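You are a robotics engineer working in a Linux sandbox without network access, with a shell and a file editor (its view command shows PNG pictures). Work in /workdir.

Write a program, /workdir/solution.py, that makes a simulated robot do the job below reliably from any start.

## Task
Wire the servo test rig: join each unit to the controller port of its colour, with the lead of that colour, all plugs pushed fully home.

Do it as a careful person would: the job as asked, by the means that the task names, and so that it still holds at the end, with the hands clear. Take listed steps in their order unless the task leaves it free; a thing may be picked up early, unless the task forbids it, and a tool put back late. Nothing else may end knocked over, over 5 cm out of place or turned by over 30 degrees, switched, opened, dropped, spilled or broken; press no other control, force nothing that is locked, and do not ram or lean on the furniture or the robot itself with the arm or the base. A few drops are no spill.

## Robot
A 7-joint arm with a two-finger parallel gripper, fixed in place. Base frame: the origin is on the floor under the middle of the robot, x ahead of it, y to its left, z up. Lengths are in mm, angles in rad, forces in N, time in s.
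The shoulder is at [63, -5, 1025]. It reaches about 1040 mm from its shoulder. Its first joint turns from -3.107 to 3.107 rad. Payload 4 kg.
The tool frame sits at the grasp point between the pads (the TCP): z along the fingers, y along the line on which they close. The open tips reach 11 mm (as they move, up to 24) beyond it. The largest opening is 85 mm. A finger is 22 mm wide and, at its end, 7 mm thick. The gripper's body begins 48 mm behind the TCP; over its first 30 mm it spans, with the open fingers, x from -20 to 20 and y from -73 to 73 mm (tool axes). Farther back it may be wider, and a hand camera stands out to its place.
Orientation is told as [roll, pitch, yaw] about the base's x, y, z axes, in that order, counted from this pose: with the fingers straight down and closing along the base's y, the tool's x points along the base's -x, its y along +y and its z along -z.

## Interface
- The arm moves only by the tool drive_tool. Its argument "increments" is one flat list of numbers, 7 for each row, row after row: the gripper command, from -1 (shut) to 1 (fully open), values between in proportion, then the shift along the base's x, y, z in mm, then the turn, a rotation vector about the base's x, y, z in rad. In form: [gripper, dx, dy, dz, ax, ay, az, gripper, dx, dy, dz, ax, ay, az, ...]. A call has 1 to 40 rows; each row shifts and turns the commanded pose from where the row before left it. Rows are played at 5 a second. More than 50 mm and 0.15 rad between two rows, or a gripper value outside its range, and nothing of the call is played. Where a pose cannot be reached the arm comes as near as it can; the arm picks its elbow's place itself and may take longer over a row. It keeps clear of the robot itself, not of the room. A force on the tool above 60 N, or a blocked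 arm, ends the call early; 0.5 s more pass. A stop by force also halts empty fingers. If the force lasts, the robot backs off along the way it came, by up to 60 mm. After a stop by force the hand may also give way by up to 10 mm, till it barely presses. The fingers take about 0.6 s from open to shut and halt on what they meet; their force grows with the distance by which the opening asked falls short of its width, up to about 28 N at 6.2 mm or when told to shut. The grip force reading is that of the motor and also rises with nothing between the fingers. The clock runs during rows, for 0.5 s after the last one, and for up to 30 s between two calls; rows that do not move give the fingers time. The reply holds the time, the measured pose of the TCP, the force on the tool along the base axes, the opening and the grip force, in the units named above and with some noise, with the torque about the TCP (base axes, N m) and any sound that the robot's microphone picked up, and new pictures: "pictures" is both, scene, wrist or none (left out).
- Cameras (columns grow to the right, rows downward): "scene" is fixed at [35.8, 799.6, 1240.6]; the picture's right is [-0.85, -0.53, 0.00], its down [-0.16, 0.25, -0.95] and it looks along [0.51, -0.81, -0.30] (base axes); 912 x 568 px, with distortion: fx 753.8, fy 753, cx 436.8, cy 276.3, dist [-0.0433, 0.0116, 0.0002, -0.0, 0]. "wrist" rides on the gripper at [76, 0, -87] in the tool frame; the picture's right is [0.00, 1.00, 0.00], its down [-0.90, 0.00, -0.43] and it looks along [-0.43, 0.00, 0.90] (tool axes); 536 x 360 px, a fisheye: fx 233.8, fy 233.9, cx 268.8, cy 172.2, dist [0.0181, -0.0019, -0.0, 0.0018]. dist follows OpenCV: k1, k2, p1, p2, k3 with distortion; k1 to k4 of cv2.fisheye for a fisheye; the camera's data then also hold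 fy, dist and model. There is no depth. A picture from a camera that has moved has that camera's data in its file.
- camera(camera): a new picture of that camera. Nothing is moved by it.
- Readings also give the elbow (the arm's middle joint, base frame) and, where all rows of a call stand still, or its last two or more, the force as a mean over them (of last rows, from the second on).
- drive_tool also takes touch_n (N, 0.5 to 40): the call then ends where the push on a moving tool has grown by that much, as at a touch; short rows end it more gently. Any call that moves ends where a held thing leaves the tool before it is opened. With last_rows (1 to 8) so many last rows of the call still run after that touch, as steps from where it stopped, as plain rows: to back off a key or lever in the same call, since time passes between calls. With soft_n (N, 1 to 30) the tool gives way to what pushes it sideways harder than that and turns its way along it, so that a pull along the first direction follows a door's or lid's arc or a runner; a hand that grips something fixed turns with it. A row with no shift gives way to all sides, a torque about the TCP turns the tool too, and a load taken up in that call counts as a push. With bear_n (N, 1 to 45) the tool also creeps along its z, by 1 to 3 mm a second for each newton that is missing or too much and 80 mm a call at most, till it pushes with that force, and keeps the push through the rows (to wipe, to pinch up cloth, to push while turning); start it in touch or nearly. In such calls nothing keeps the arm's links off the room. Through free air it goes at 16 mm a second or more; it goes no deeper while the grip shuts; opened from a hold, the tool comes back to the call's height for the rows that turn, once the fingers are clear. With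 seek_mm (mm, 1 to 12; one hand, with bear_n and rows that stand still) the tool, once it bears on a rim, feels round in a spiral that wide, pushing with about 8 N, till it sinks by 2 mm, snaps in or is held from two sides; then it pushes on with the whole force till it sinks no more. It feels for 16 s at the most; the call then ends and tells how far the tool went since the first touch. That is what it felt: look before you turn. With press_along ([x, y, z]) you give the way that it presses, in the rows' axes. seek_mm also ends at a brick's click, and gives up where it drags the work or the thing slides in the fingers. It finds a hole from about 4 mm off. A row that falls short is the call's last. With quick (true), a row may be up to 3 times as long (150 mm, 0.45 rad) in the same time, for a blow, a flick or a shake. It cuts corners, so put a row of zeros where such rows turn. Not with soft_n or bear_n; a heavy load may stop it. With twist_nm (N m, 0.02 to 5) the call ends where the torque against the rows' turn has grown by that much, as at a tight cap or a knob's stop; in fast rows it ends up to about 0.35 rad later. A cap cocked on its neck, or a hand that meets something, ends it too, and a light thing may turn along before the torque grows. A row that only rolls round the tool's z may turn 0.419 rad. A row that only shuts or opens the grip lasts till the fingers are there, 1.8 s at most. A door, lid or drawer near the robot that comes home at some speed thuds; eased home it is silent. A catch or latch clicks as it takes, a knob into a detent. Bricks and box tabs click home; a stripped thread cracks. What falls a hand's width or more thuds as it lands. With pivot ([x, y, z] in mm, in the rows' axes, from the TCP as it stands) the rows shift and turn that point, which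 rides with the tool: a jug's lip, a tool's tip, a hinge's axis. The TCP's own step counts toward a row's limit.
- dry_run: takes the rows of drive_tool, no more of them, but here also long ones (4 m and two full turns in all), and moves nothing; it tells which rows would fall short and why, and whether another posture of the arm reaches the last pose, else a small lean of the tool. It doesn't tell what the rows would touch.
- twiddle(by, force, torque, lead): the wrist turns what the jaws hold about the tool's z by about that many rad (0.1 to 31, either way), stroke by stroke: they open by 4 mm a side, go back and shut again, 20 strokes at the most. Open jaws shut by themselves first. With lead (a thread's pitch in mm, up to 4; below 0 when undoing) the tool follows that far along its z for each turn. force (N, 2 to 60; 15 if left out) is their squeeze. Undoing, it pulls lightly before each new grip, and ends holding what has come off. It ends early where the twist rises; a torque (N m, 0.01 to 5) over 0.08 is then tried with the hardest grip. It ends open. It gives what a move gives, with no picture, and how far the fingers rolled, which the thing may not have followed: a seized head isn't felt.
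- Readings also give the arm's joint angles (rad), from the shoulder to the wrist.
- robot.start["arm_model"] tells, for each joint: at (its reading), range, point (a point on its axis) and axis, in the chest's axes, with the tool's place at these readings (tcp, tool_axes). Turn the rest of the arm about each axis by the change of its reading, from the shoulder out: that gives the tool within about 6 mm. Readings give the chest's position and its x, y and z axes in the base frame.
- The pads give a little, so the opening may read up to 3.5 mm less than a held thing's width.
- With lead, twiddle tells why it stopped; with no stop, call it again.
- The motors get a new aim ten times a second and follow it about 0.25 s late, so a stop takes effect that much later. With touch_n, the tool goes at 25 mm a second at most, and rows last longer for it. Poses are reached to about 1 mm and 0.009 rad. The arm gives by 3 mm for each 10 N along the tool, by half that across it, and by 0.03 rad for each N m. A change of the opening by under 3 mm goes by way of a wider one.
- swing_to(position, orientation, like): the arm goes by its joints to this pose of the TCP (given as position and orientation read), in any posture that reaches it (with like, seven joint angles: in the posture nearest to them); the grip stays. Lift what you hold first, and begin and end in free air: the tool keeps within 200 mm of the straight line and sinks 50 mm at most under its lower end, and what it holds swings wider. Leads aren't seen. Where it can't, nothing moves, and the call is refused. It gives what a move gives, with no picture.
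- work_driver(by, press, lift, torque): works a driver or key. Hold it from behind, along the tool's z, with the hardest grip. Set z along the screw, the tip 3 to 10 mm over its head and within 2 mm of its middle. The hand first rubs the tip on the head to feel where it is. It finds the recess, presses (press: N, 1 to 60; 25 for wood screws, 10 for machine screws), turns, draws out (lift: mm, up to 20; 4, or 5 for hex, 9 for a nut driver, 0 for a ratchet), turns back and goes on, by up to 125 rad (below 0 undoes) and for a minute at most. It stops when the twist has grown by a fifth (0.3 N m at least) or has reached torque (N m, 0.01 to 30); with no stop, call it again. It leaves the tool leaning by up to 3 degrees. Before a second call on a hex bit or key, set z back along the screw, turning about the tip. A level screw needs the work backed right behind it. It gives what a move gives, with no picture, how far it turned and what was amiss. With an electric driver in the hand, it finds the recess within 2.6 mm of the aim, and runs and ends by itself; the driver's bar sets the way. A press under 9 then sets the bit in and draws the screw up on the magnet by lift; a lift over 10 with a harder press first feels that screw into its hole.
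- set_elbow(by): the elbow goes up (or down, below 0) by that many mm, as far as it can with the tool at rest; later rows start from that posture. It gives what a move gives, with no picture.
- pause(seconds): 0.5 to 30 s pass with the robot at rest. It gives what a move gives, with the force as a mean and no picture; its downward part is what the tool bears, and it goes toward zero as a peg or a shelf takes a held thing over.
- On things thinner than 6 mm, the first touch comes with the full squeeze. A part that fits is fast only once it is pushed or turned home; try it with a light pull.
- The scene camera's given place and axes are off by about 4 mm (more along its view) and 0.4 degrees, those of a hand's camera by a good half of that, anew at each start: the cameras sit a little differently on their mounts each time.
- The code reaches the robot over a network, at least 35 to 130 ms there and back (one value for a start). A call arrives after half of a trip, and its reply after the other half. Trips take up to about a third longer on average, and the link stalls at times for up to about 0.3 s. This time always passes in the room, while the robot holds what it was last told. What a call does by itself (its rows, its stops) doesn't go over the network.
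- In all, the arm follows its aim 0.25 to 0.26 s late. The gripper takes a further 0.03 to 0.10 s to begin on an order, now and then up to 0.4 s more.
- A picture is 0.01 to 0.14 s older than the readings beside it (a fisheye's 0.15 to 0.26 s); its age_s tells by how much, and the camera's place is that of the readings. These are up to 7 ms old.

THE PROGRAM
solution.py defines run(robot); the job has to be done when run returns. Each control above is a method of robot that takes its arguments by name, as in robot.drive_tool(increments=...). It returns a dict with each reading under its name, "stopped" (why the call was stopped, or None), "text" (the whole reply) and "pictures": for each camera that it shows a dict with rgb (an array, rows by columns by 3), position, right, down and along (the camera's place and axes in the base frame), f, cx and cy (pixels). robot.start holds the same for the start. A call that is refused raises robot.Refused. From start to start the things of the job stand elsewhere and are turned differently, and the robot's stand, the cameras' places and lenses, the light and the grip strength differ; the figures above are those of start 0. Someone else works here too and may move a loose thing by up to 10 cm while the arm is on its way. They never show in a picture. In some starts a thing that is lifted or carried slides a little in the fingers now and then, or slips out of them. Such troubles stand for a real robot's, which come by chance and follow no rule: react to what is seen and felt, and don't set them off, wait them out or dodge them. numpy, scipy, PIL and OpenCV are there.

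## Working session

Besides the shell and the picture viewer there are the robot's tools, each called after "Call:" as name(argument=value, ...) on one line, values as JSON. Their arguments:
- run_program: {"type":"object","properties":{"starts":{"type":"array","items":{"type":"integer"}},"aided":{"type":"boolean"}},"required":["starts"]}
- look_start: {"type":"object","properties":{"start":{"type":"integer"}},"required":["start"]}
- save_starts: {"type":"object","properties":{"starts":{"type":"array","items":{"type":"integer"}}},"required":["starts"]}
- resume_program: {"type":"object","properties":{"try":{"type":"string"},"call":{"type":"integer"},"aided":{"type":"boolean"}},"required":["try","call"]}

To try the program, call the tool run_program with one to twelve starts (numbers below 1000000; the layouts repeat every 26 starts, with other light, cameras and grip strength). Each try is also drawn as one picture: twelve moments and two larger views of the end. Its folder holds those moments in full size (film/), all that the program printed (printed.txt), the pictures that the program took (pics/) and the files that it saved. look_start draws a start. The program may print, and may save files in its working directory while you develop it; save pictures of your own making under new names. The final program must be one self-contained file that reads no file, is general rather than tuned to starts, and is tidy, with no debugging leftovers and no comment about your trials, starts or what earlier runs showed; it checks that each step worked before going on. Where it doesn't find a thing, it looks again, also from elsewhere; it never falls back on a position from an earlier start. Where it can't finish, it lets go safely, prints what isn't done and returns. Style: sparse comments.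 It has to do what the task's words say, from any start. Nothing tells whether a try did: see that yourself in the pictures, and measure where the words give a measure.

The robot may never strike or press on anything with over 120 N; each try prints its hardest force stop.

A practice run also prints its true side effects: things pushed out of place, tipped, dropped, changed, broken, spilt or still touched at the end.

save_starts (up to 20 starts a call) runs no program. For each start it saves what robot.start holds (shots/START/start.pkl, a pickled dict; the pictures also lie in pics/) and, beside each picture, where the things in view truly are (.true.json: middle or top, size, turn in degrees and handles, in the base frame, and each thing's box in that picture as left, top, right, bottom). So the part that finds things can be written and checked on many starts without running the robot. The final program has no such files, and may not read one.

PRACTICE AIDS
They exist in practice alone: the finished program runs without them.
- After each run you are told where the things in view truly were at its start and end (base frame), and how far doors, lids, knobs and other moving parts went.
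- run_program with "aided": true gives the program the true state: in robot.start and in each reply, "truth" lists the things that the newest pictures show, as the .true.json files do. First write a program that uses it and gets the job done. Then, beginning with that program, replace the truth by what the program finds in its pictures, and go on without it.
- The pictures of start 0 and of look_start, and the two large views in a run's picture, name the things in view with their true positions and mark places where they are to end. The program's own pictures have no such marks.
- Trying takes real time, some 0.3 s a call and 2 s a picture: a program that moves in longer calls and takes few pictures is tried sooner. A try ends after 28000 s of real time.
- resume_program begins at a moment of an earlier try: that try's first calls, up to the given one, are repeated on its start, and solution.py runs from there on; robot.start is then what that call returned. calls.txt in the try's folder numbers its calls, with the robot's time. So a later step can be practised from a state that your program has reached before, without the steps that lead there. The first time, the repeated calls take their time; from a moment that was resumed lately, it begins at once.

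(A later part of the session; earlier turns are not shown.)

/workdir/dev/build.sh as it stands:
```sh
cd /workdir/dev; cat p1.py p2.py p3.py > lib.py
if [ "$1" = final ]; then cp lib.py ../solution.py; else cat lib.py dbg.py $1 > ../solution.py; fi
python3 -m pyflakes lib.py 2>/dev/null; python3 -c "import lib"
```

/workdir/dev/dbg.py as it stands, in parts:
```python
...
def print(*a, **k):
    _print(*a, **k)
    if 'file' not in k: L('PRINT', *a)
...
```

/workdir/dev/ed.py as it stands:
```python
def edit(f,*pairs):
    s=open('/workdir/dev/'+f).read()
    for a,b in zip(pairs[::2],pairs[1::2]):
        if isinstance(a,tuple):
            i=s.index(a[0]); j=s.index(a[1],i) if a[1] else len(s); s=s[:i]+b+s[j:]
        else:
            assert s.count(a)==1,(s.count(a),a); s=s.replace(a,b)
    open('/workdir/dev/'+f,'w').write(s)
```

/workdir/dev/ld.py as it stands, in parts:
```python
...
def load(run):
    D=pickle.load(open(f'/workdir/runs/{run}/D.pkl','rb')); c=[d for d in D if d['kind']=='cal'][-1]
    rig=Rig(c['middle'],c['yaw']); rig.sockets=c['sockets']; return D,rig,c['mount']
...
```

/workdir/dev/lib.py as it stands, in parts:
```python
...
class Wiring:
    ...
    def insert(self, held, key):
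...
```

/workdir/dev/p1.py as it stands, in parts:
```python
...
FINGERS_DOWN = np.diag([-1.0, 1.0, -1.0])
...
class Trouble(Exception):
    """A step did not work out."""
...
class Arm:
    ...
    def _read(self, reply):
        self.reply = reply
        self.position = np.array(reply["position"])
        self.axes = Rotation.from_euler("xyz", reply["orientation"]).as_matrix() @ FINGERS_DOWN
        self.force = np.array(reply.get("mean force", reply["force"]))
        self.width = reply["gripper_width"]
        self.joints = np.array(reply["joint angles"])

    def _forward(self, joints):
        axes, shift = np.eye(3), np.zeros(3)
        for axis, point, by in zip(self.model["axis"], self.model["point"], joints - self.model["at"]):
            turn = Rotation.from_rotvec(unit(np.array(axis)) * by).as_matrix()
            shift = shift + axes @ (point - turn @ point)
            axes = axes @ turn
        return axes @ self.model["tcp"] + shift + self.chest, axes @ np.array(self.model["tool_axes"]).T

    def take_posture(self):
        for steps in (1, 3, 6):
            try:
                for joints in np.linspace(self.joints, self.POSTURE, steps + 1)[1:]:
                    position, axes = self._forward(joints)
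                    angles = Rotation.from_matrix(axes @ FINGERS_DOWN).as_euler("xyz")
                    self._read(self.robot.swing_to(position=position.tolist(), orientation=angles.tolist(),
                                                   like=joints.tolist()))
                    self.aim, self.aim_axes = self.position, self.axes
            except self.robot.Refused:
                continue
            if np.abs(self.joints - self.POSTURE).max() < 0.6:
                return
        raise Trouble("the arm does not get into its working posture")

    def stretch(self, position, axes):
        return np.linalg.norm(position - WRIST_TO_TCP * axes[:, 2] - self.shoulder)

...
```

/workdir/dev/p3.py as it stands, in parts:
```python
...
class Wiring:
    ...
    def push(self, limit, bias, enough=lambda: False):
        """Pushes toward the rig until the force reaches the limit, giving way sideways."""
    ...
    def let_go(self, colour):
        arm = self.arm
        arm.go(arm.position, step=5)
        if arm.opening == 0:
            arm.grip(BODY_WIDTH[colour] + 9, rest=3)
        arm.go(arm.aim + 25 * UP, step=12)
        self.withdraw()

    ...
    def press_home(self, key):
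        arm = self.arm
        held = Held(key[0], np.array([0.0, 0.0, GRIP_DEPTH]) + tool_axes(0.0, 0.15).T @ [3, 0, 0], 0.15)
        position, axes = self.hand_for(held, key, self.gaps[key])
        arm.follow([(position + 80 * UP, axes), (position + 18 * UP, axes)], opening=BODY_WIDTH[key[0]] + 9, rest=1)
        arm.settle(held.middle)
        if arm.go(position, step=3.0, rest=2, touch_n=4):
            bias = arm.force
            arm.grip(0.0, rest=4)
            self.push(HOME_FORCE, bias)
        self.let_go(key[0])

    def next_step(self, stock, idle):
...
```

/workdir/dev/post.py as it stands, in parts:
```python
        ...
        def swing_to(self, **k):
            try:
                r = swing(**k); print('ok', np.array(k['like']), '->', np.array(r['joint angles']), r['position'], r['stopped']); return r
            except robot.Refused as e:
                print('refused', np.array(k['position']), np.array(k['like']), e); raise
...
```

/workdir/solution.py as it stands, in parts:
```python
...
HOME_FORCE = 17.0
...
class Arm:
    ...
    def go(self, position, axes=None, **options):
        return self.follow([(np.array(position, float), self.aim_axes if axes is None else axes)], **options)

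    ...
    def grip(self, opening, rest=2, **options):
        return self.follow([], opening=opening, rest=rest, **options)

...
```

```bash
cd /workdir/dev; python3 - <<'E'
from ed import edit
edit('p1.py', ("    def take_posture(self):", "    def stretch("), '''    def _swing(self, joints):
        position, axes = self._forward(joints)
        angles = Rotation.from_matrix(axes @ FINGERS_DOWN).as_euler("xyz")
        try:
            self._read(self.robot.swing_to(position=position.tolist(), orientation=angles.tolist(),
                                           like=joints.tolist()))
        except self.robot.Refused:
            return False
        self.aim, self.aim_axes = self.position, self.axes
        return np.abs(self.joints - joints).max() < 0.6

    def take_posture(self):
        """In one swing if there is a way; else with the upper arm set upright first, and a few joints at a time."""
        for group in ([], [1], [0, 2], [3, 5], [4], [6], [1], [0, 2], [3, 5], [4]):
            joints = self.joints.copy()
            joints[group] = self.POSTURE[group]
            if group and self._forward(joints)[0][2] > self.shoulder[2]:
                self._swing(joints)
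            if self._swing(self.POSTURE):
                return
        raise Trouble("the arm does not get into its working posture")

''')
E
python3 - <<'E'
import sys,pickle,glob,numpy as np
sys.path.insert(0,'/workdir/dev')
import importlib,p1
np.set_printoptions(precision=2,suppress=True,linewidth=150)
class R: pass
lo=[]
for f in sorted(glob.glob('/workdir/shots/*/start.pkl')):
    r=R(); r.start=pickle.load(open(f,'rb')); a=p1.Arm(r)
    q=a.joints.copy(); row=[]
    for g in ([1], [0, 2], [3, 5], [4], [6]):
        q2=q.copy(); q2[g]=a.POSTURE[g]
        P=np.array([a._forward(x)[0] for x in np.linspace(q,q2,12)])
        d=P[-1]-P[0]; u=d/(np.linalg.norm(d)+1e-9); dev=np.linalg.norm((P-P[0])-((P-P[0])@u)[:,None]*u,axis=1).max()
        row+= [P[:,2].min(),dev]; q=q2
    lo.append(row)
lo=np.array(lo); print(lo.min(0)); print(np.median(lo,0)); print(lo.max(0))
E
```

```text
[1084.5     0.02 1094.76    1.43 1094.49  145.06 1066.46  127.7  1066.46    0.  ]
[1151.79    0.52 1169.8    23.22 1162.02  179.93 1066.82  194.73 1066.82    0.03]
[1208.62   11.04 1254.43   55.75 1257.01  224.2  1067.28  265.62 1067.28    0.11]
```

```bash
cd /workdir/dev; python3 - <<'E'
from ed import edit
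edit('p1.py', ("    def take_posture(self):", "    def stretch("), '''    def take_posture(self):
        """In one swing if there is a way; else the upper arm is set upright first, then a few joints at a time."""
        for group in ([], [1], [0, 2], [3, 5], [4], [6]) * 3:
            for part in (1.0, 0.5) if group else ():
                joints = self.joints.copy()
                joints[group] += part * (self.POSTURE - joints)[group]
                if self._forward(joints)[0][2] > self.shoulder[2] and self._swing(joints):
                    break
            if self._swing(self.POSTURE):
                return
        raise Trouble("the arm does not get into its working posture")

''')
E
cat > post.py <<'E'

def run(robot):
    np.set_printoptions(precision=2, suppress=True)
    swing = robot.swing_to
    class R:
        def __getattr__(self, k): return getattr(robot, k)
        def swing_to(self, **k):
            try:
                r = swing(**k); print('ok', np.array(r['joint angles']), round(r['time_s']), r['stopped'] or ''); return r
            except robot.Refused as e:
                print('refused', np.array(k['like'])); raise
    arm = Arm(R()); print(arm.joints)
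    try: arm.take_posture()
    except Trouble as t: print(t)
E
cat p1.py post.py > ../solution.py
```

```text
(no output)
```

Call:
run_program(starts=[300002,200057,200080,200068,200033,200086,200071,200020,200092,200041,200097,200008], aided=true)

```text
start 300002: the program ran to its end; ended at 17 s after 3 calls; force stops 0; side effects: none; picture: runs/023_start300002/film.png
truly, at the start (base frame, mm): green lead middle [510.0, 215.0, 853.0]; green plug middle [489.0, 362.0, 856.0], turned 8.0 degrees; green plug middle [529.0, 67.0, 856.0], turned 8.0 degrees; yellow lead middle [475.0, 279.0, 853.0]; yellow plug middle [472.0, 428.0, 856.0], turned 1.0 degrees; yellow plug middle [478.0, 130.0, 856.0], turned 1.0 degrees; blue lead middle [487.0, -229.0, 853.0]; blue plug middle [447.0, -88.0, 856.0], turned 19.0 degrees; blue plug middle [516.0, -372.0, 856.0], turned 10.0 degrees; red lead middle [478.0, -113.0, 853.0]; red plug middle [464.0, 33.0, 856.0], turned 6.0 degrees; red plug middle [490.0, -259.0, 856.0], turned 5.0 degrees
truly, at the end (base frame, mm): green lead middle [510.0, 215.0, 853.0]; green plug middle [489.0, 362.0, 856.0], turned 8.0 degrees; green plug middle [529.0, 67.0, 856.0], turned 8.0 degrees; yellow lead middle [475.0, 279.0, 853.0]; yellow plug middle [472.0, 428.0, 856.0], turned 1.0 degrees; yellow plug middle [478.0, 130.0, 856.0], turned 1.0 degrees; blue lead middle [487.0, -229.0, 853.0]; blue plug middle [447.0, -88.0, 856.0], turned 19.0 degrees; blue plug middle [516.0, -372.0, 856.0], turned 10.0 degrees; red lead middle [478.0, -113.0, 853.0]; red plug middle [464.0, 33.0, 856.0], turned 6.0 degrees; red plug middle [490.0, -259.0, 856.0], turned 5.0 degrees; wire cutters middle [753.0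, 252.0, 855.0], turned -21.0 degrees; wire cutters handle middle [752.0, 284.0, 856.0], turned to -0.0 degrees (shut 0.0, open 22.0); camera tripod middle [905.0, 262.0, 1115.0], turned -39.0 degrees
truly, parts that move: wire cutters handle turns from 0 (shut) to 22 (open) degrees: -0 at the start, -0 to -0 on the way, -0 at the end
[-2.23 -0.5  -1.22  1.43 -0.49  1.86 -2.23]
refused [ 0.35  0.1   0.4   1.8   2.7  -0.95  0.15]
ok [-2.17  0.08 -1.13  1.44 -0.5   1.87 -2.21] 2 
ok [ 0.27  0.1   0.31  1.8   2.71 -0.94  0.14] 17

start 200057: the program ran to its end; ended at 15 s after 1 calls; force stops 0; side effects: none; picture: runs/023_start200057/film.png
truly, at the start (base frame, mm): green lead middle [681.0, 210.0, 853.0]; green plug middle [709.0, 356.0, 856.0], turned -11.0 degrees; green plug middle [652.0, 64.0, 856.0], turned -11.0 degrees; yellow lead middle [602.0, 223.0, 853.0]; yellow plug middle [614.0, 372.0, 856.0], turned -4.0 degrees; yellow plug middle [592.0, 75.0, 856.0], turned -4.0 degrees; blue lead middle [594.0, -202.0, 853.0]; blue plug middle [608.0, -57.0, 856.0], turned -5.0 degrees; blue plug middle [581.0, -348.0, 856.0], turned -5.0 degrees; red lead middle [685.0, -153.0, 853.0]; red plug middle [686.0, -6.0, 856.0], turned 0.0 degrees; red plug middle [684.0, -300.0, 856.0], turned 0.0 degrees
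truly, at the end (base frame, mm): green lead middle [681.0, 210.0, 853.0]; green plug middle [709.0, 356.0, 856.0], turned -11.0 degrees; green plug middle [652.0, 64.0, 856.0], turned -11.0 degrees; yellow lead middle [602.0, 223.0, 853.0]; yellow plug middle [614.0, 372.0, 856.0], turned -4.0 degrees; yellow plug middle [592.0, 75.0, 856.0], turned -4.0 degrees; blue lead middle [594.0, -202.0, 853.0]; blue plug middle [608.0, -57.0, 856.0], turned -5.0 degrees; blue plug middle [581.0, -348.0, 856.0], turned -5.0 degrees; red lead middle [685.0, -153.0, 853.0]; red plug middle [686.0, -6.0, 856.0], turned 0.0 degrees; red plug middle [684.0, -300.0, 856.0], turned 0.0 degrees
[ 2.22 -0.45  1.24  1.33  0.45  1.92  2.29]
ok [ 0.38  0.1   0.42  1.8   2.7  -0.95  0.14] 15

start 200080: the program ran to its end; ended at 15 s after 1 calls; force stops 0; side effects: none; picture: runs/023_start200080/film.png
truly, at the start (base frame, mm): green lead middle [664.0, 115.0, 853.0]; green plug middle [653.0, 264.0, 856.0], turned 4.0 degrees; green plug middle [673.0, -33.0, 856.0], turned 4.0 degrees; yellow lead middle [611.0, 155.0, 853.0]; yellow plug middle [596.0, 303.0, 856.0], turned 6.0 degrees; yellow plug middle [627.0, 7.0, 856.0], turned 6.0 degrees; blue lead middle [605.0, -303.0, 853.0]; blue plug middle [606.0, -156.0, 856.0], turned 0.0 degrees; blue plug middle [605.0, -449.0, 856.0], turned 0.0 degrees; red lead middle [640.0, -238.0, 853.0]; red plug middle [640.0, -92.0, 856.0], turned 0.0 degrees; red plug middle [640.0, -385.0, 856.0], turned 0.0 degrees
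truly, at the end (base frame, mm): green lead middle [664.0, 115.0, 853.0]; green plug middle [653.0, 264.0, 856.0], turned 4.0 degrees; green plug middle [673.0, -33.0, 856.0], turned 4.0 degrees; yellow lead middle [611.0, 155.0, 853.0]; yellow plug middle [596.0, 303.0, 856.0], turned 6.0 degrees; yellow plug middle [627.0, 7.0, 856.0], turned 6.0 degrees; blue lead middle [605.0, -303.0, 853.0]; blue plug middle [606.0, -156.0, 856.0], turned 0.0 degrees; blue plug middle [605.0, -449.0, 856.0], turned 0.0 degrees; red lead middle [640.0, -238.0, 853.0]; red plug middle [640.0, -92.0, 856.0], turned 0.0 degrees; red plug middle [640.0, -385.0, 856.0], turned 0.0 degrees; wire cutters middle [903.0, 152.0, 855.0], turned -21.0 degrees
[ 2.13 -0.44  1.24  1.38  0.44  1.88  2.37]
ok [ 0.42  0.1   0.48  1.8   2.69 -0.95  0.17] 15

start 200068: the program ran to its end; ended at 10 s after 1 calls; force stops 0; side effects: none; picture: runs/023_start200068/film.png
truly, at the start (base frame, mm): green lead middle [590.0, 256.0, 853.0]; green plug middle [622.0, 402.0, 856.0], turned -18.0 degrees; green plug middle [563.0, 109.0, 856.0], turned -11.0 degrees; yellow lead middle [499.0, 286.0, 853.0]; yellow plug middle [513.0, 434.0, 856.0], turned -5.0 degrees; yellow plug middle [486.0, 138.0, 856.0], turned -5.0 degrees; blue lead middle [484.0, -126.0, 853.0]; blue plug middle [494.0, 21.0, 856.0], turned -4.0 degrees; blue plug middle [475.0, -272.0, 856.0], turned -4.0 degrees; red lead middle [568.0, -186.0, 853.0]; red plug middle [517.0, -48.0, 856.0], turned 21.0 degrees; red plug middle [620.0, -323.0, 856.0], turned 21.0 degrees
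truly, at the end (base frame, mm): green lead middle [590.0, 256.0, 853.0]; green plug middle [622.0, 402.0, 856.0], turned -18.0 degrees; green plug middle [563.0, 109.0, 856.0], turned -11.0 degrees; yellow lead middle [499.0, 286.0, 853.0]; yellow plug middle [513.0, 434.0, 856.0], turned -5.0 degrees; yellow plug middle [486.0, 138.0, 856.0], turned -5.0 degrees; blue lead middle [484.0, -126.0, 853.0]; blue plug middle [494.0, 21.0, 856.0], turned -4.0 degrees; blue plug middle [475.0, -272.0, 856.0], turned -4.0 degrees; red lead middle [568.0, -186.0, 853.0]; red plug middle [517.0, -48.0, 856.0], turned 21.0 degrees; red plug middle [620.0, -323.0, 856.0], turned 21.0 degrees; wire cutters middle [803.0, 252.0, 855.0], turned -21.0 degrees; wire cutters handle middle [802.0, 284.0, 856.0], turned to -0.0 degrees (shut 0.0, open 22.0)
truly, parts that move: wire cutters handle turns from 0 (shut) to 22 (open) degrees: -0 at the start, -0 to -0 on the way, -0 at the end
[ 2.11 -0.42  1.27  1.48  0.41  1.77  2.36]
ok [ 0.35  0.1   0.4   1.8   2.7  -0.95  0.15] 10

start 200033: the program ran to its end; ended at 9 s after 1 calls; force stops 0; side effects: none; picture: runs/023_start200033/film.png
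truly, at the start (base frame, mm): green lead middle [534.0, 225.0, 853.0]; green plug middle [529.0, 374.0, 856.0], turned 2.0 degrees; green plug middle [539.0, 76.0, 856.0], turned 2.0 degrees; yellow lead middle [453.0, 305.0, 853.0]; yellow plug middle [477.0, 452.0, 856.0], turned -9.0 degrees; yellow plug middle [430.0, 158.0, 856.0], turned -9.0 degrees; blue lead middle [488.0, -174.0, 853.0]; blue plug middle [468.0, -29.0, 856.0], turned 8.0 degrees; blue plug middle [508.0, -319.0, 856.0], turned 8.0 degrees; red lead middle [499.0, 21.0, 853.0]; red plug middle [472.0, 165.0, 856.0], turned 11.0 degrees; red plug middle [528.0, -123.0, 856.0], turned 11.0 degrees
truly, at the end (base frame, mm): green lead middle [534.0, 225.0, 853.0]; green plug middle [529.0, 374.0, 856.0], turned 2.0 degrees; green plug middle [539.0, 76.0, 856.0], turned 2.0 degrees; yellow lead middle [453.0, 305.0, 853.0]; yellow plug middle [477.0, 452.0, 856.0], turned -9.0 degrees; yellow plug middle [430.0, 158.0, 856.0], turned -9.0 degrees; blue lead middle [488.0, -174.0, 853.0]; blue plug middle [468.0, -29.0, 856.0], turned 8.0 degrees; blue plug middle [508.0, -319.0, 856.0], turned 8.0 degrees; red lead middle [499.0, 21.0, 853.0]; red plug middle [472.0, 165.0, 856.0], turned 11.0 degrees; red plug middle [528.0, -123.0, 856.0], turned 11.0 degrees; wire cutters middle [753.0, 302.0, 855.0], turned -21.0 degrees; wire cutters handle middle [752.0, 334.0, 856.0], turned to -0.0 degrees (shut 0.0, open 22.0); plywood sheet middle [863.0, -44.0, 851.0], turned -74.0 degrees; camera tripod middle [905.0, 311.0, 1115.0], turned -39.0 degrees
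truly, parts that move: wire cutters handle turns from 0 (shut) to 22 (open) degrees: -0 at the start, -0 to -0 on the way, -0 at the end
[ 2.1  -0.45  1.24  1.45  0.43  1.82  2.37]
ok [ 0.34  0.1   0.39  1.8   2.7  -0.95  0.14] 9

start 200086: the program ran to its end; ended at 14 s after 1 calls; force stops 0; side effects: none; picture: runs/023_start200086/film.png
truly, at the start (base frame, mm): green lead middle [643.0, 198.0, 853.0]; green plug middle [653.0, 347.0, 856.0], turned -4.0 degrees; green plug middle [631.0, 50.0, 856.0], turned -4.0 degrees; yellow lead middle [585.0, 202.0, 853.0]; yellow plug middle [577.0, 351.0, 856.0], turned 3.0 degrees; yellow plug middle [593.0, 54.0, 856.0], turned 3.0 degrees; blue lead middle [592.0, -190.0, 853.0]; blue plug middle [588.0, -44.0, 856.0], turned 2.0 degrees; blue plug middle [598.0, -337.0, 856.0], turned 2.0 degrees; red lead middle [641.0, -216.0, 853.0]; red plug middle [631.0, -70.0, 856.0], turned 4.0 degrees; red plug middle [652.0, -362.0, 856.0], turned 4.0 degrees
truly, at the end (base frame, mm): green lead middle [643.0, 198.0, 853.0]; green plug middle [653.0, 347.0, 856.0], turned -4.0 degrees; green plug middle [631.0, 50.0, 856.0], turned -4.0 degrees; yellow lead middle [585.0, 202.0, 853.0]; yellow plug middle [577.0, 351.0, 856.0], turned 3.0 degrees; yellow plug middle [593.0, 54.0, 856.0], turned 3.0 degrees; blue lead middle [592.0, -190.0, 853.0]; blue plug middle [588.0, -44.0, 856.0], turned 2.0 degrees; blue plug middle [598.0, -337.0, 856.0], turned 2.0 degrees; red lead middle [641.0, -216.0, 853.0]; red plug middle [631.0, -70.0, 856.0], turned 4.0 degrees; red plug middle [652.0, -362.0, 856.0], turned 4.0 degrees
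[ 2.09 -0.41  1.27  1.35  0.41  1.89  2.44]
ok [ 0.4   0.1   0.45  1.8   2.69 -0.95  0.16] 14

start 200071: the program ran to its end; ended at 10 s after 1 calls; force stops 0; side effects: none; picture: runs/023_start200071/film.png
truly, at the start (base frame, mm): green lead middle [581.0, 334.0, 853.0]; green plug middle [573.0, 483.0, 856.0], turned 3.0 degrees; green plug middle [588.0, 185.0, 856.0], turned 3.0 degrees; yellow lead middle [514.0, 395.0, 853.0]; yellow plug middle [532.0, 542.0, 856.0], turned -7.0 degrees; yellow plug middle [496.0, 247.0, 856.0], turned -7.0 degrees; blue lead middle [504.0, -69.0, 853.0]; blue plug middle [505.0, 78.0, 856.0], turned 0.0 degrees; blue plug middle [499.0, -215.0, 856.0], turned -3.0 degrees; red lead middle [532.0, 33.0, 853.0]; red plug middle [521.0, 179.0, 856.0], turned 5.0 degrees; red plug middle [544.0, -114.0, 856.0], turned 5.0 degrees
truly, at the end (base frame, mm): green lead middle [581.0, 334.0, 853.0]; green plug middle [573.0, 483.0, 856.0], turned 3.0 degrees; green plug middle [588.0, 185.0, 856.0], turned 3.0 degrees; yellow lead middle [514.0, 395.0, 853.0]; yellow plug middle [532.0, 542.0, 856.0], turned -7.0 degrees; yellow plug middle [496.0, 247.0, 856.0], turned -7.0 degrees; blue lead middle [504.0, -69.0, 853.0]; blue plug middle [505.0, 78.0, 856.0], turned 0.0 degrees; blue plug middle [499.0, -215.0, 856.0], turned -3.0 degrees; red lead middle [532.0, 33.0, 853.0]; red plug middle [521.0, 179.0, 856.0], turned 5.0 degrees; red plug middle [544.0, -114.0, 856.0], turned 5.0 degrees; wire cutters middle [803.0, 352.0, 855.0], turned -21.0 degrees
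[ 2.05 -0.33  1.33  1.54  0.33  1.67  2.43]
ok [ 0.41  0.1   0.47  1.8   2.69 -0.95  0.17] 10

start 200020: the program ran to its end; ended at 15 s after 1 calls; force stops 0; side effects: none; picture: runs/023_start200020/film.png
truly, at the start (base frame, mm): green lead middle [693.0, 206.0, 853.0]; green plug middle [709.0, 354.0, 856.0], turned -6.0 degrees; green plug middle [676.0, 58.0, 856.0], turned -6.0 degrees; yellow lead middle [604.0, 225.0, 853.0]; yellow plug middle [620.0, 373.0, 856.0], turned -6.0 degrees; yellow plug middle [589.0, 76.0, 856.0], turned -6.0 degrees; blue lead middle [595.0, -191.0, 853.0]; blue plug middle [581.0, -45.0, 856.0], turned 5.0 degrees; blue plug middle [609.0, -336.0, 856.0], turned 5.0 degrees; red lead middle [662.0, -158.0, 853.0]; red plug middle [639.0, -13.0, 856.0], turned 9.0 degrees; red plug middle [686.0, -303.0, 856.0], turned 9.0 degrees
truly, at the end (base frame, mm): green lead middle [693.0, 206.0, 853.0]; green plug middle [709.0, 354.0, 856.0], turned -6.0 degrees; green plug middle [676.0, 58.0, 856.0], turned -6.0 degrees; yellow lead middle [604.0, 225.0, 853.0]; yellow plug middle [620.0, 373.0, 856.0], turned -6.0 degrees; yellow plug middle [589.0, 76.0, 856.0], turned -6.0 degrees; blue lead middle [595.0, -191.0, 853.0]; blue plug middle [581.0, -45.0, 856.0], turned 5.0 degrees; blue plug middle [609.0, -336.0, 856.0], turned 5.0 degrees; red lead middle [662.0, -158.0, 853.0]; red plug middle [639.0, -13.0, 856.0], turned 9.0 degrees; red plug middle [686.0, -303.0, 856.0], turned 9.0 degrees
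[-2.04 -0.51 -1.23  1.52 -0.49  1.78 -2.39]
ok [ 0.27  0.1   0.31  1.8   2.71 -0.95  0.13] 14

start 200092: the program ran to its end; ended at 12 s after 1 calls; force stops 0; side effects: none; picture: runs/023_start200092/film.png
truly, at the start (base frame, mm): green lead middle [571.0, 175.0, 853.0]; green plug middle [567.0, 324.0, 856.0], turned 0.0 degrees; green plug middle [572.0, 26.0, 856.0], turned -1.0 degrees; yellow lead middle [568.0, 165.0, 854.0]; yellow plug middle [624.0, 303.0, 856.0], turned -22.0 degrees; yellow plug middle [513.0, 27.0, 856.0], turned -22.0 degrees; blue lead middle [495.0, -274.0, 853.0]; blue plug middle [501.0, -127.0, 856.0], turned -3.0 degrees; blue plug middle [488.0, -420.0, 856.0], turned -3.0 degrees; red lead middle [522.0, -197.0, 853.0]; red plug middle [511.0, -50.0, 856.0], turned 8.0 degrees; red plug middle [529.0, -344.0, 856.0], turned 4.0 degrees
truly, at the end (base frame, mm): green lead middle [571.0, 175.0, 853.0]; green plug middle [567.0, 324.0, 856.0], turned 0.0 degrees; green plug middle [572.0, 26.0, 856.0], turned -1.0 degrees; yellow lead middle [568.0, 165.0, 854.0]; yellow plug middle [624.0, 303.0, 856.0], turned -22.0 degrees; yellow plug middle [513.0, 27.0, 856.0], turned -22.0 degrees; blue lead middle [495.0, -274.0, 853.0]; blue plug middle [501.0, -127.0, 856.0], turned -3.0 degrees; blue plug middle [488.0, -420.0, 856.0], turned -3.0 degrees; red lead middle [522.0, -197.0, 853.0]; red plug middle [511.0, -50.0, 856.0], turned 8.0 degrees; red plug middle [529.0, -344.0, 856.0], turned 4.0 degrees; wire cutters middle [803.0, 152.0, 855.0], turned -21.0 degrees; wire cutters handle middle [802.0, 184.0, 856.0], turned to -0.0 degrees (shut 0.0, open 22.0); camera tripod middle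 [955.0, 161.0, 1115.0], turned -39.0 degrees
truly, parts that move: wire cutters handle turns from 0 (shut) to 22 (open) degrees: -0 at the start, -0 to -0 on the way, -0 at the end
[-2.02 -0.46 -1.25  1.36 -0.46  1.9  -2.49]
ok [ 0.37  0.1   0.42  1.8   2.7  -0.95  0.15] 12

start 200041: the program ran to its end; ended at 10 s after 1 calls; force stops 0; side effects: none; picture: runs/023_start200041/film.png
truly, at the start (base frame, mm): green lead middle [573.0, 354.0, 853.0]; green plug middle [600.0, 501.0, 856.0], turned -11.0 degrees; green plug middle [545.0, 208.0, 856.0], turned -11.0 degrees; yellow lead middle [502.0, 297.0, 853.0]; yellow plug middle [499.0, 446.0, 856.0], turned 1.0 degrees; yellow plug middle [506.0, 149.0, 856.0], turned 1.0 degrees; blue lead middle [534.0, -66.0, 853.0]; blue plug middle [482.0, 68.0, 856.0], turned 10.0 degrees; blue plug middle [597.0, -197.0, 856.0], turned 23.0 degrees; red lead middle [491.0, -64.0, 855.0]; red plug middle [541.0, 68.0, 856.0], turned -33.0 degrees; red plug middle [501.0, -208.0, 856.0], turned 15.0 degrees
truly, at the end (base frame, mm): green lead middle [573.0, 354.0, 853.0]; green plug middle [600.0, 501.0, 856.0], turned -11.0 degrees; green plug middle [545.0, 208.0, 856.0], turned -11.0 degrees; yellow lead middle [502.0, 297.0, 853.0]; yellow plug middle [499.0, 446.0, 856.0], turned 1.0 degrees; yellow plug middle [506.0, 149.0, 856.0], turned 1.0 degrees; blue lead middle [534.0, -66.0, 853.0]; blue plug middle [482.0, 68.0, 856.0], turned 10.0 degrees; blue plug middle [597.0, -197.0, 856.0], turned 23.0 degrees; red lead middle [491.0, -64.0, 855.0]; red plug middle [541.0, 68.0, 856.0], turned -33.0 degrees; red plug middle [501.0, -208.0, 856.0], turned 15.0 degrees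; wire cutters middle [803.0, 352.0, 855.0], turned -21.0 degrees
[ 1.08  0.08 -0.04  1.44  0.    1.62  2.03]
ok [ 0.37  0.1   0.42  1.8   2.7  -0.95  0.15] 10

start 200097: the program ran to its end; ended at 10 s after 1 calls; force stops 0; side effects: none; picture: runs/023_start200097/film.png
truly, at the start (base frame, mm): green lead middle [581.0, 334.0, 853.0]; green plug middle [573.0, 483.0, 856.0], turned 3.0 degrees; green plug middle [588.0, 185.0, 856.0], turned 3.0 degrees; yellow lead middle [514.0, 395.0, 853.0]; yellow plug middle [532.0, 543.0, 856.0], turned -7.0 degrees; yellow plug middle [496.0, 247.0, 856.0], turned -7.0 degrees; blue lead middle [504.0, -69.0, 853.0]; blue plug middle [505.0, 78.0, 856.0], turned 0.0 degrees; blue plug middle [499.0, -215.0, 856.0], turned -3.0 degrees; red lead middle [532.0, 33.0, 853.0]; red plug middle [521.0, 179.0, 856.0], turned 5.0 degrees; red plug middle [544.0, -114.0, 856.0], turned 5.0 degrees
truly, at the end (base frame, mm): green lead middle [581.0, 334.0, 853.0]; green plug middle [573.0, 483.0, 856.0], turned 3.0 degrees; green plug middle [588.0, 185.0, 856.0], turned 3.0 degrees; yellow lead middle [514.0, 395.0, 853.0]; yellow plug middle [532.0, 543.0, 856.0], turned -7.0 degrees; yellow plug middle [496.0, 247.0, 856.0], turned -7.0 degrees; blue lead middle [504.0, -69.0, 853.0]; blue plug middle [505.0, 78.0, 856.0], turned 0.0 degrees; blue plug middle [499.0, -215.0, 856.0], turned -3.0 degrees; red lead middle [532.0, 33.0, 853.0]; red plug middle [521.0, 179.0, 856.0], turned 5.0 degrees; red plug middle [544.0, -114.0, 856.0], turned 5.0 degrees; wire cutters middle [803.0, 352.0, 855.0], turned -21.0 degrees
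[ 1.06  0.07 -0.02  1.55  0.    1.51  2.06]
ok [ 0.38  0.1   0.43  1.8   2.69 -0.95  0.15] 10

start 200008: the program ran to its end; ended at 11 s after 1 calls; force stops 0; side effects: none; picture: runs/023_start200008/film.png
truly, at the start (base frame, mm): green lead middle [643.0, 198.0, 853.0]; green plug middle [653.0, 347.0, 856.0], turned -4.0 degrees; green plug middle [631.0, 50.0, 856.0], turned -4.0 degrees; yellow lead middle [585.0, 202.0, 853.0]; yellow plug middle [577.0, 351.0, 856.0], turned 3.0 degrees; yellow plug middle [593.0, 54.0, 856.0], turned 3.0 degrees; blue lead middle [592.0, -190.0, 853.0]; blue plug middle [588.0, -44.0, 856.0], turned 2.0 degrees; blue plug middle [598.0, -337.0, 856.0], turned 2.0 degrees; red lead middle [641.0, -216.0, 853.0]; red plug middle [631.0, -70.0, 856.0], turned 4.0 degrees; red plug middle [652.0, -362.0, 856.0], turned 4.0 degrees
truly, at the end (base frame, mm): green lead middle [643.0, 198.0, 853.0]; green plug middle [653.0, 347.0, 856.0], turned -4.0 degrees; green plug middle [631.0, 50.0, 856.0], turned -4.0 degrees; yellow lead middle [585.0, 202.0, 853.0]; yellow plug middle [577.0, 351.0, 856.0], turned 3.0 degrees; yellow plug middle [593.0, 54.0, 856.0], turned 3.0 degrees; blue lead middle [592.0, -190.0, 853.0]; blue plug middle [588.0, -44.0, 856.0], turned 2.0 degrees; blue plug middle [598.0, -337.0, 856.0], turned 2.0 degrees; red lead middle [641.0, -216.0, 853.0]; red plug middle [631.0, -70.0, 856.0], turned 4.0 degrees; red plug middle [652.0, -362.0, 856.0], turned 4.0 degrees
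[-0.94  0.06  0.    1.57  0.    1.51 -2.2 ]
ok [ 0.28  0.1   0.33  1.8   2.71 -0.95  0.14] 11
```

```bash
cd /workdir/dev; python3 - <<'E'
from ed import edit
edit('p3.py', '''        if arm.go(position, step=3.0, rest=2, touch_n=4):
            bias = arm.force
            arm.grip(0.0, rest=4)
            self.push(HOME_FORCE, bias)
        self.let_go(key[0])
''','''        try:
            if not arm.go(position, step=3.0, rest=2, touch_n=4):
                raise Trouble("something is in the way of the fingers")
            bias = arm.force
            arm.grip(0.0, rest=4)
            self.push(HOME_FORCE, bias)
        finally:
            self.let_go(key[0])
''')
E
sh build.sh final; awk 'length>120' ../solution.py; wc ../solution.py; python3 - <<'E'
print([ (400000+i, (400000+i)%26) for i in range(10,36)])
E
```

```text
 1115  6770 55172 ../solution.py
[(400010, 0), (400011, 1), (400012, 2), (400013, 3), (400014, 4), (400015, 5), (400016, 6), (400017, 7), (400018, 8), (400019, 9), (400020, 10), (400021, 11), (400022, 12), (400023, 13), (400024, 14), (400025, 15), (400026, 16), (400027, 17), (400028, 18), (400029, 19), (400030, 20), (400031, 21), (400032, 22), (400033, 23), (400034, 24), (400035, 25)]
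```

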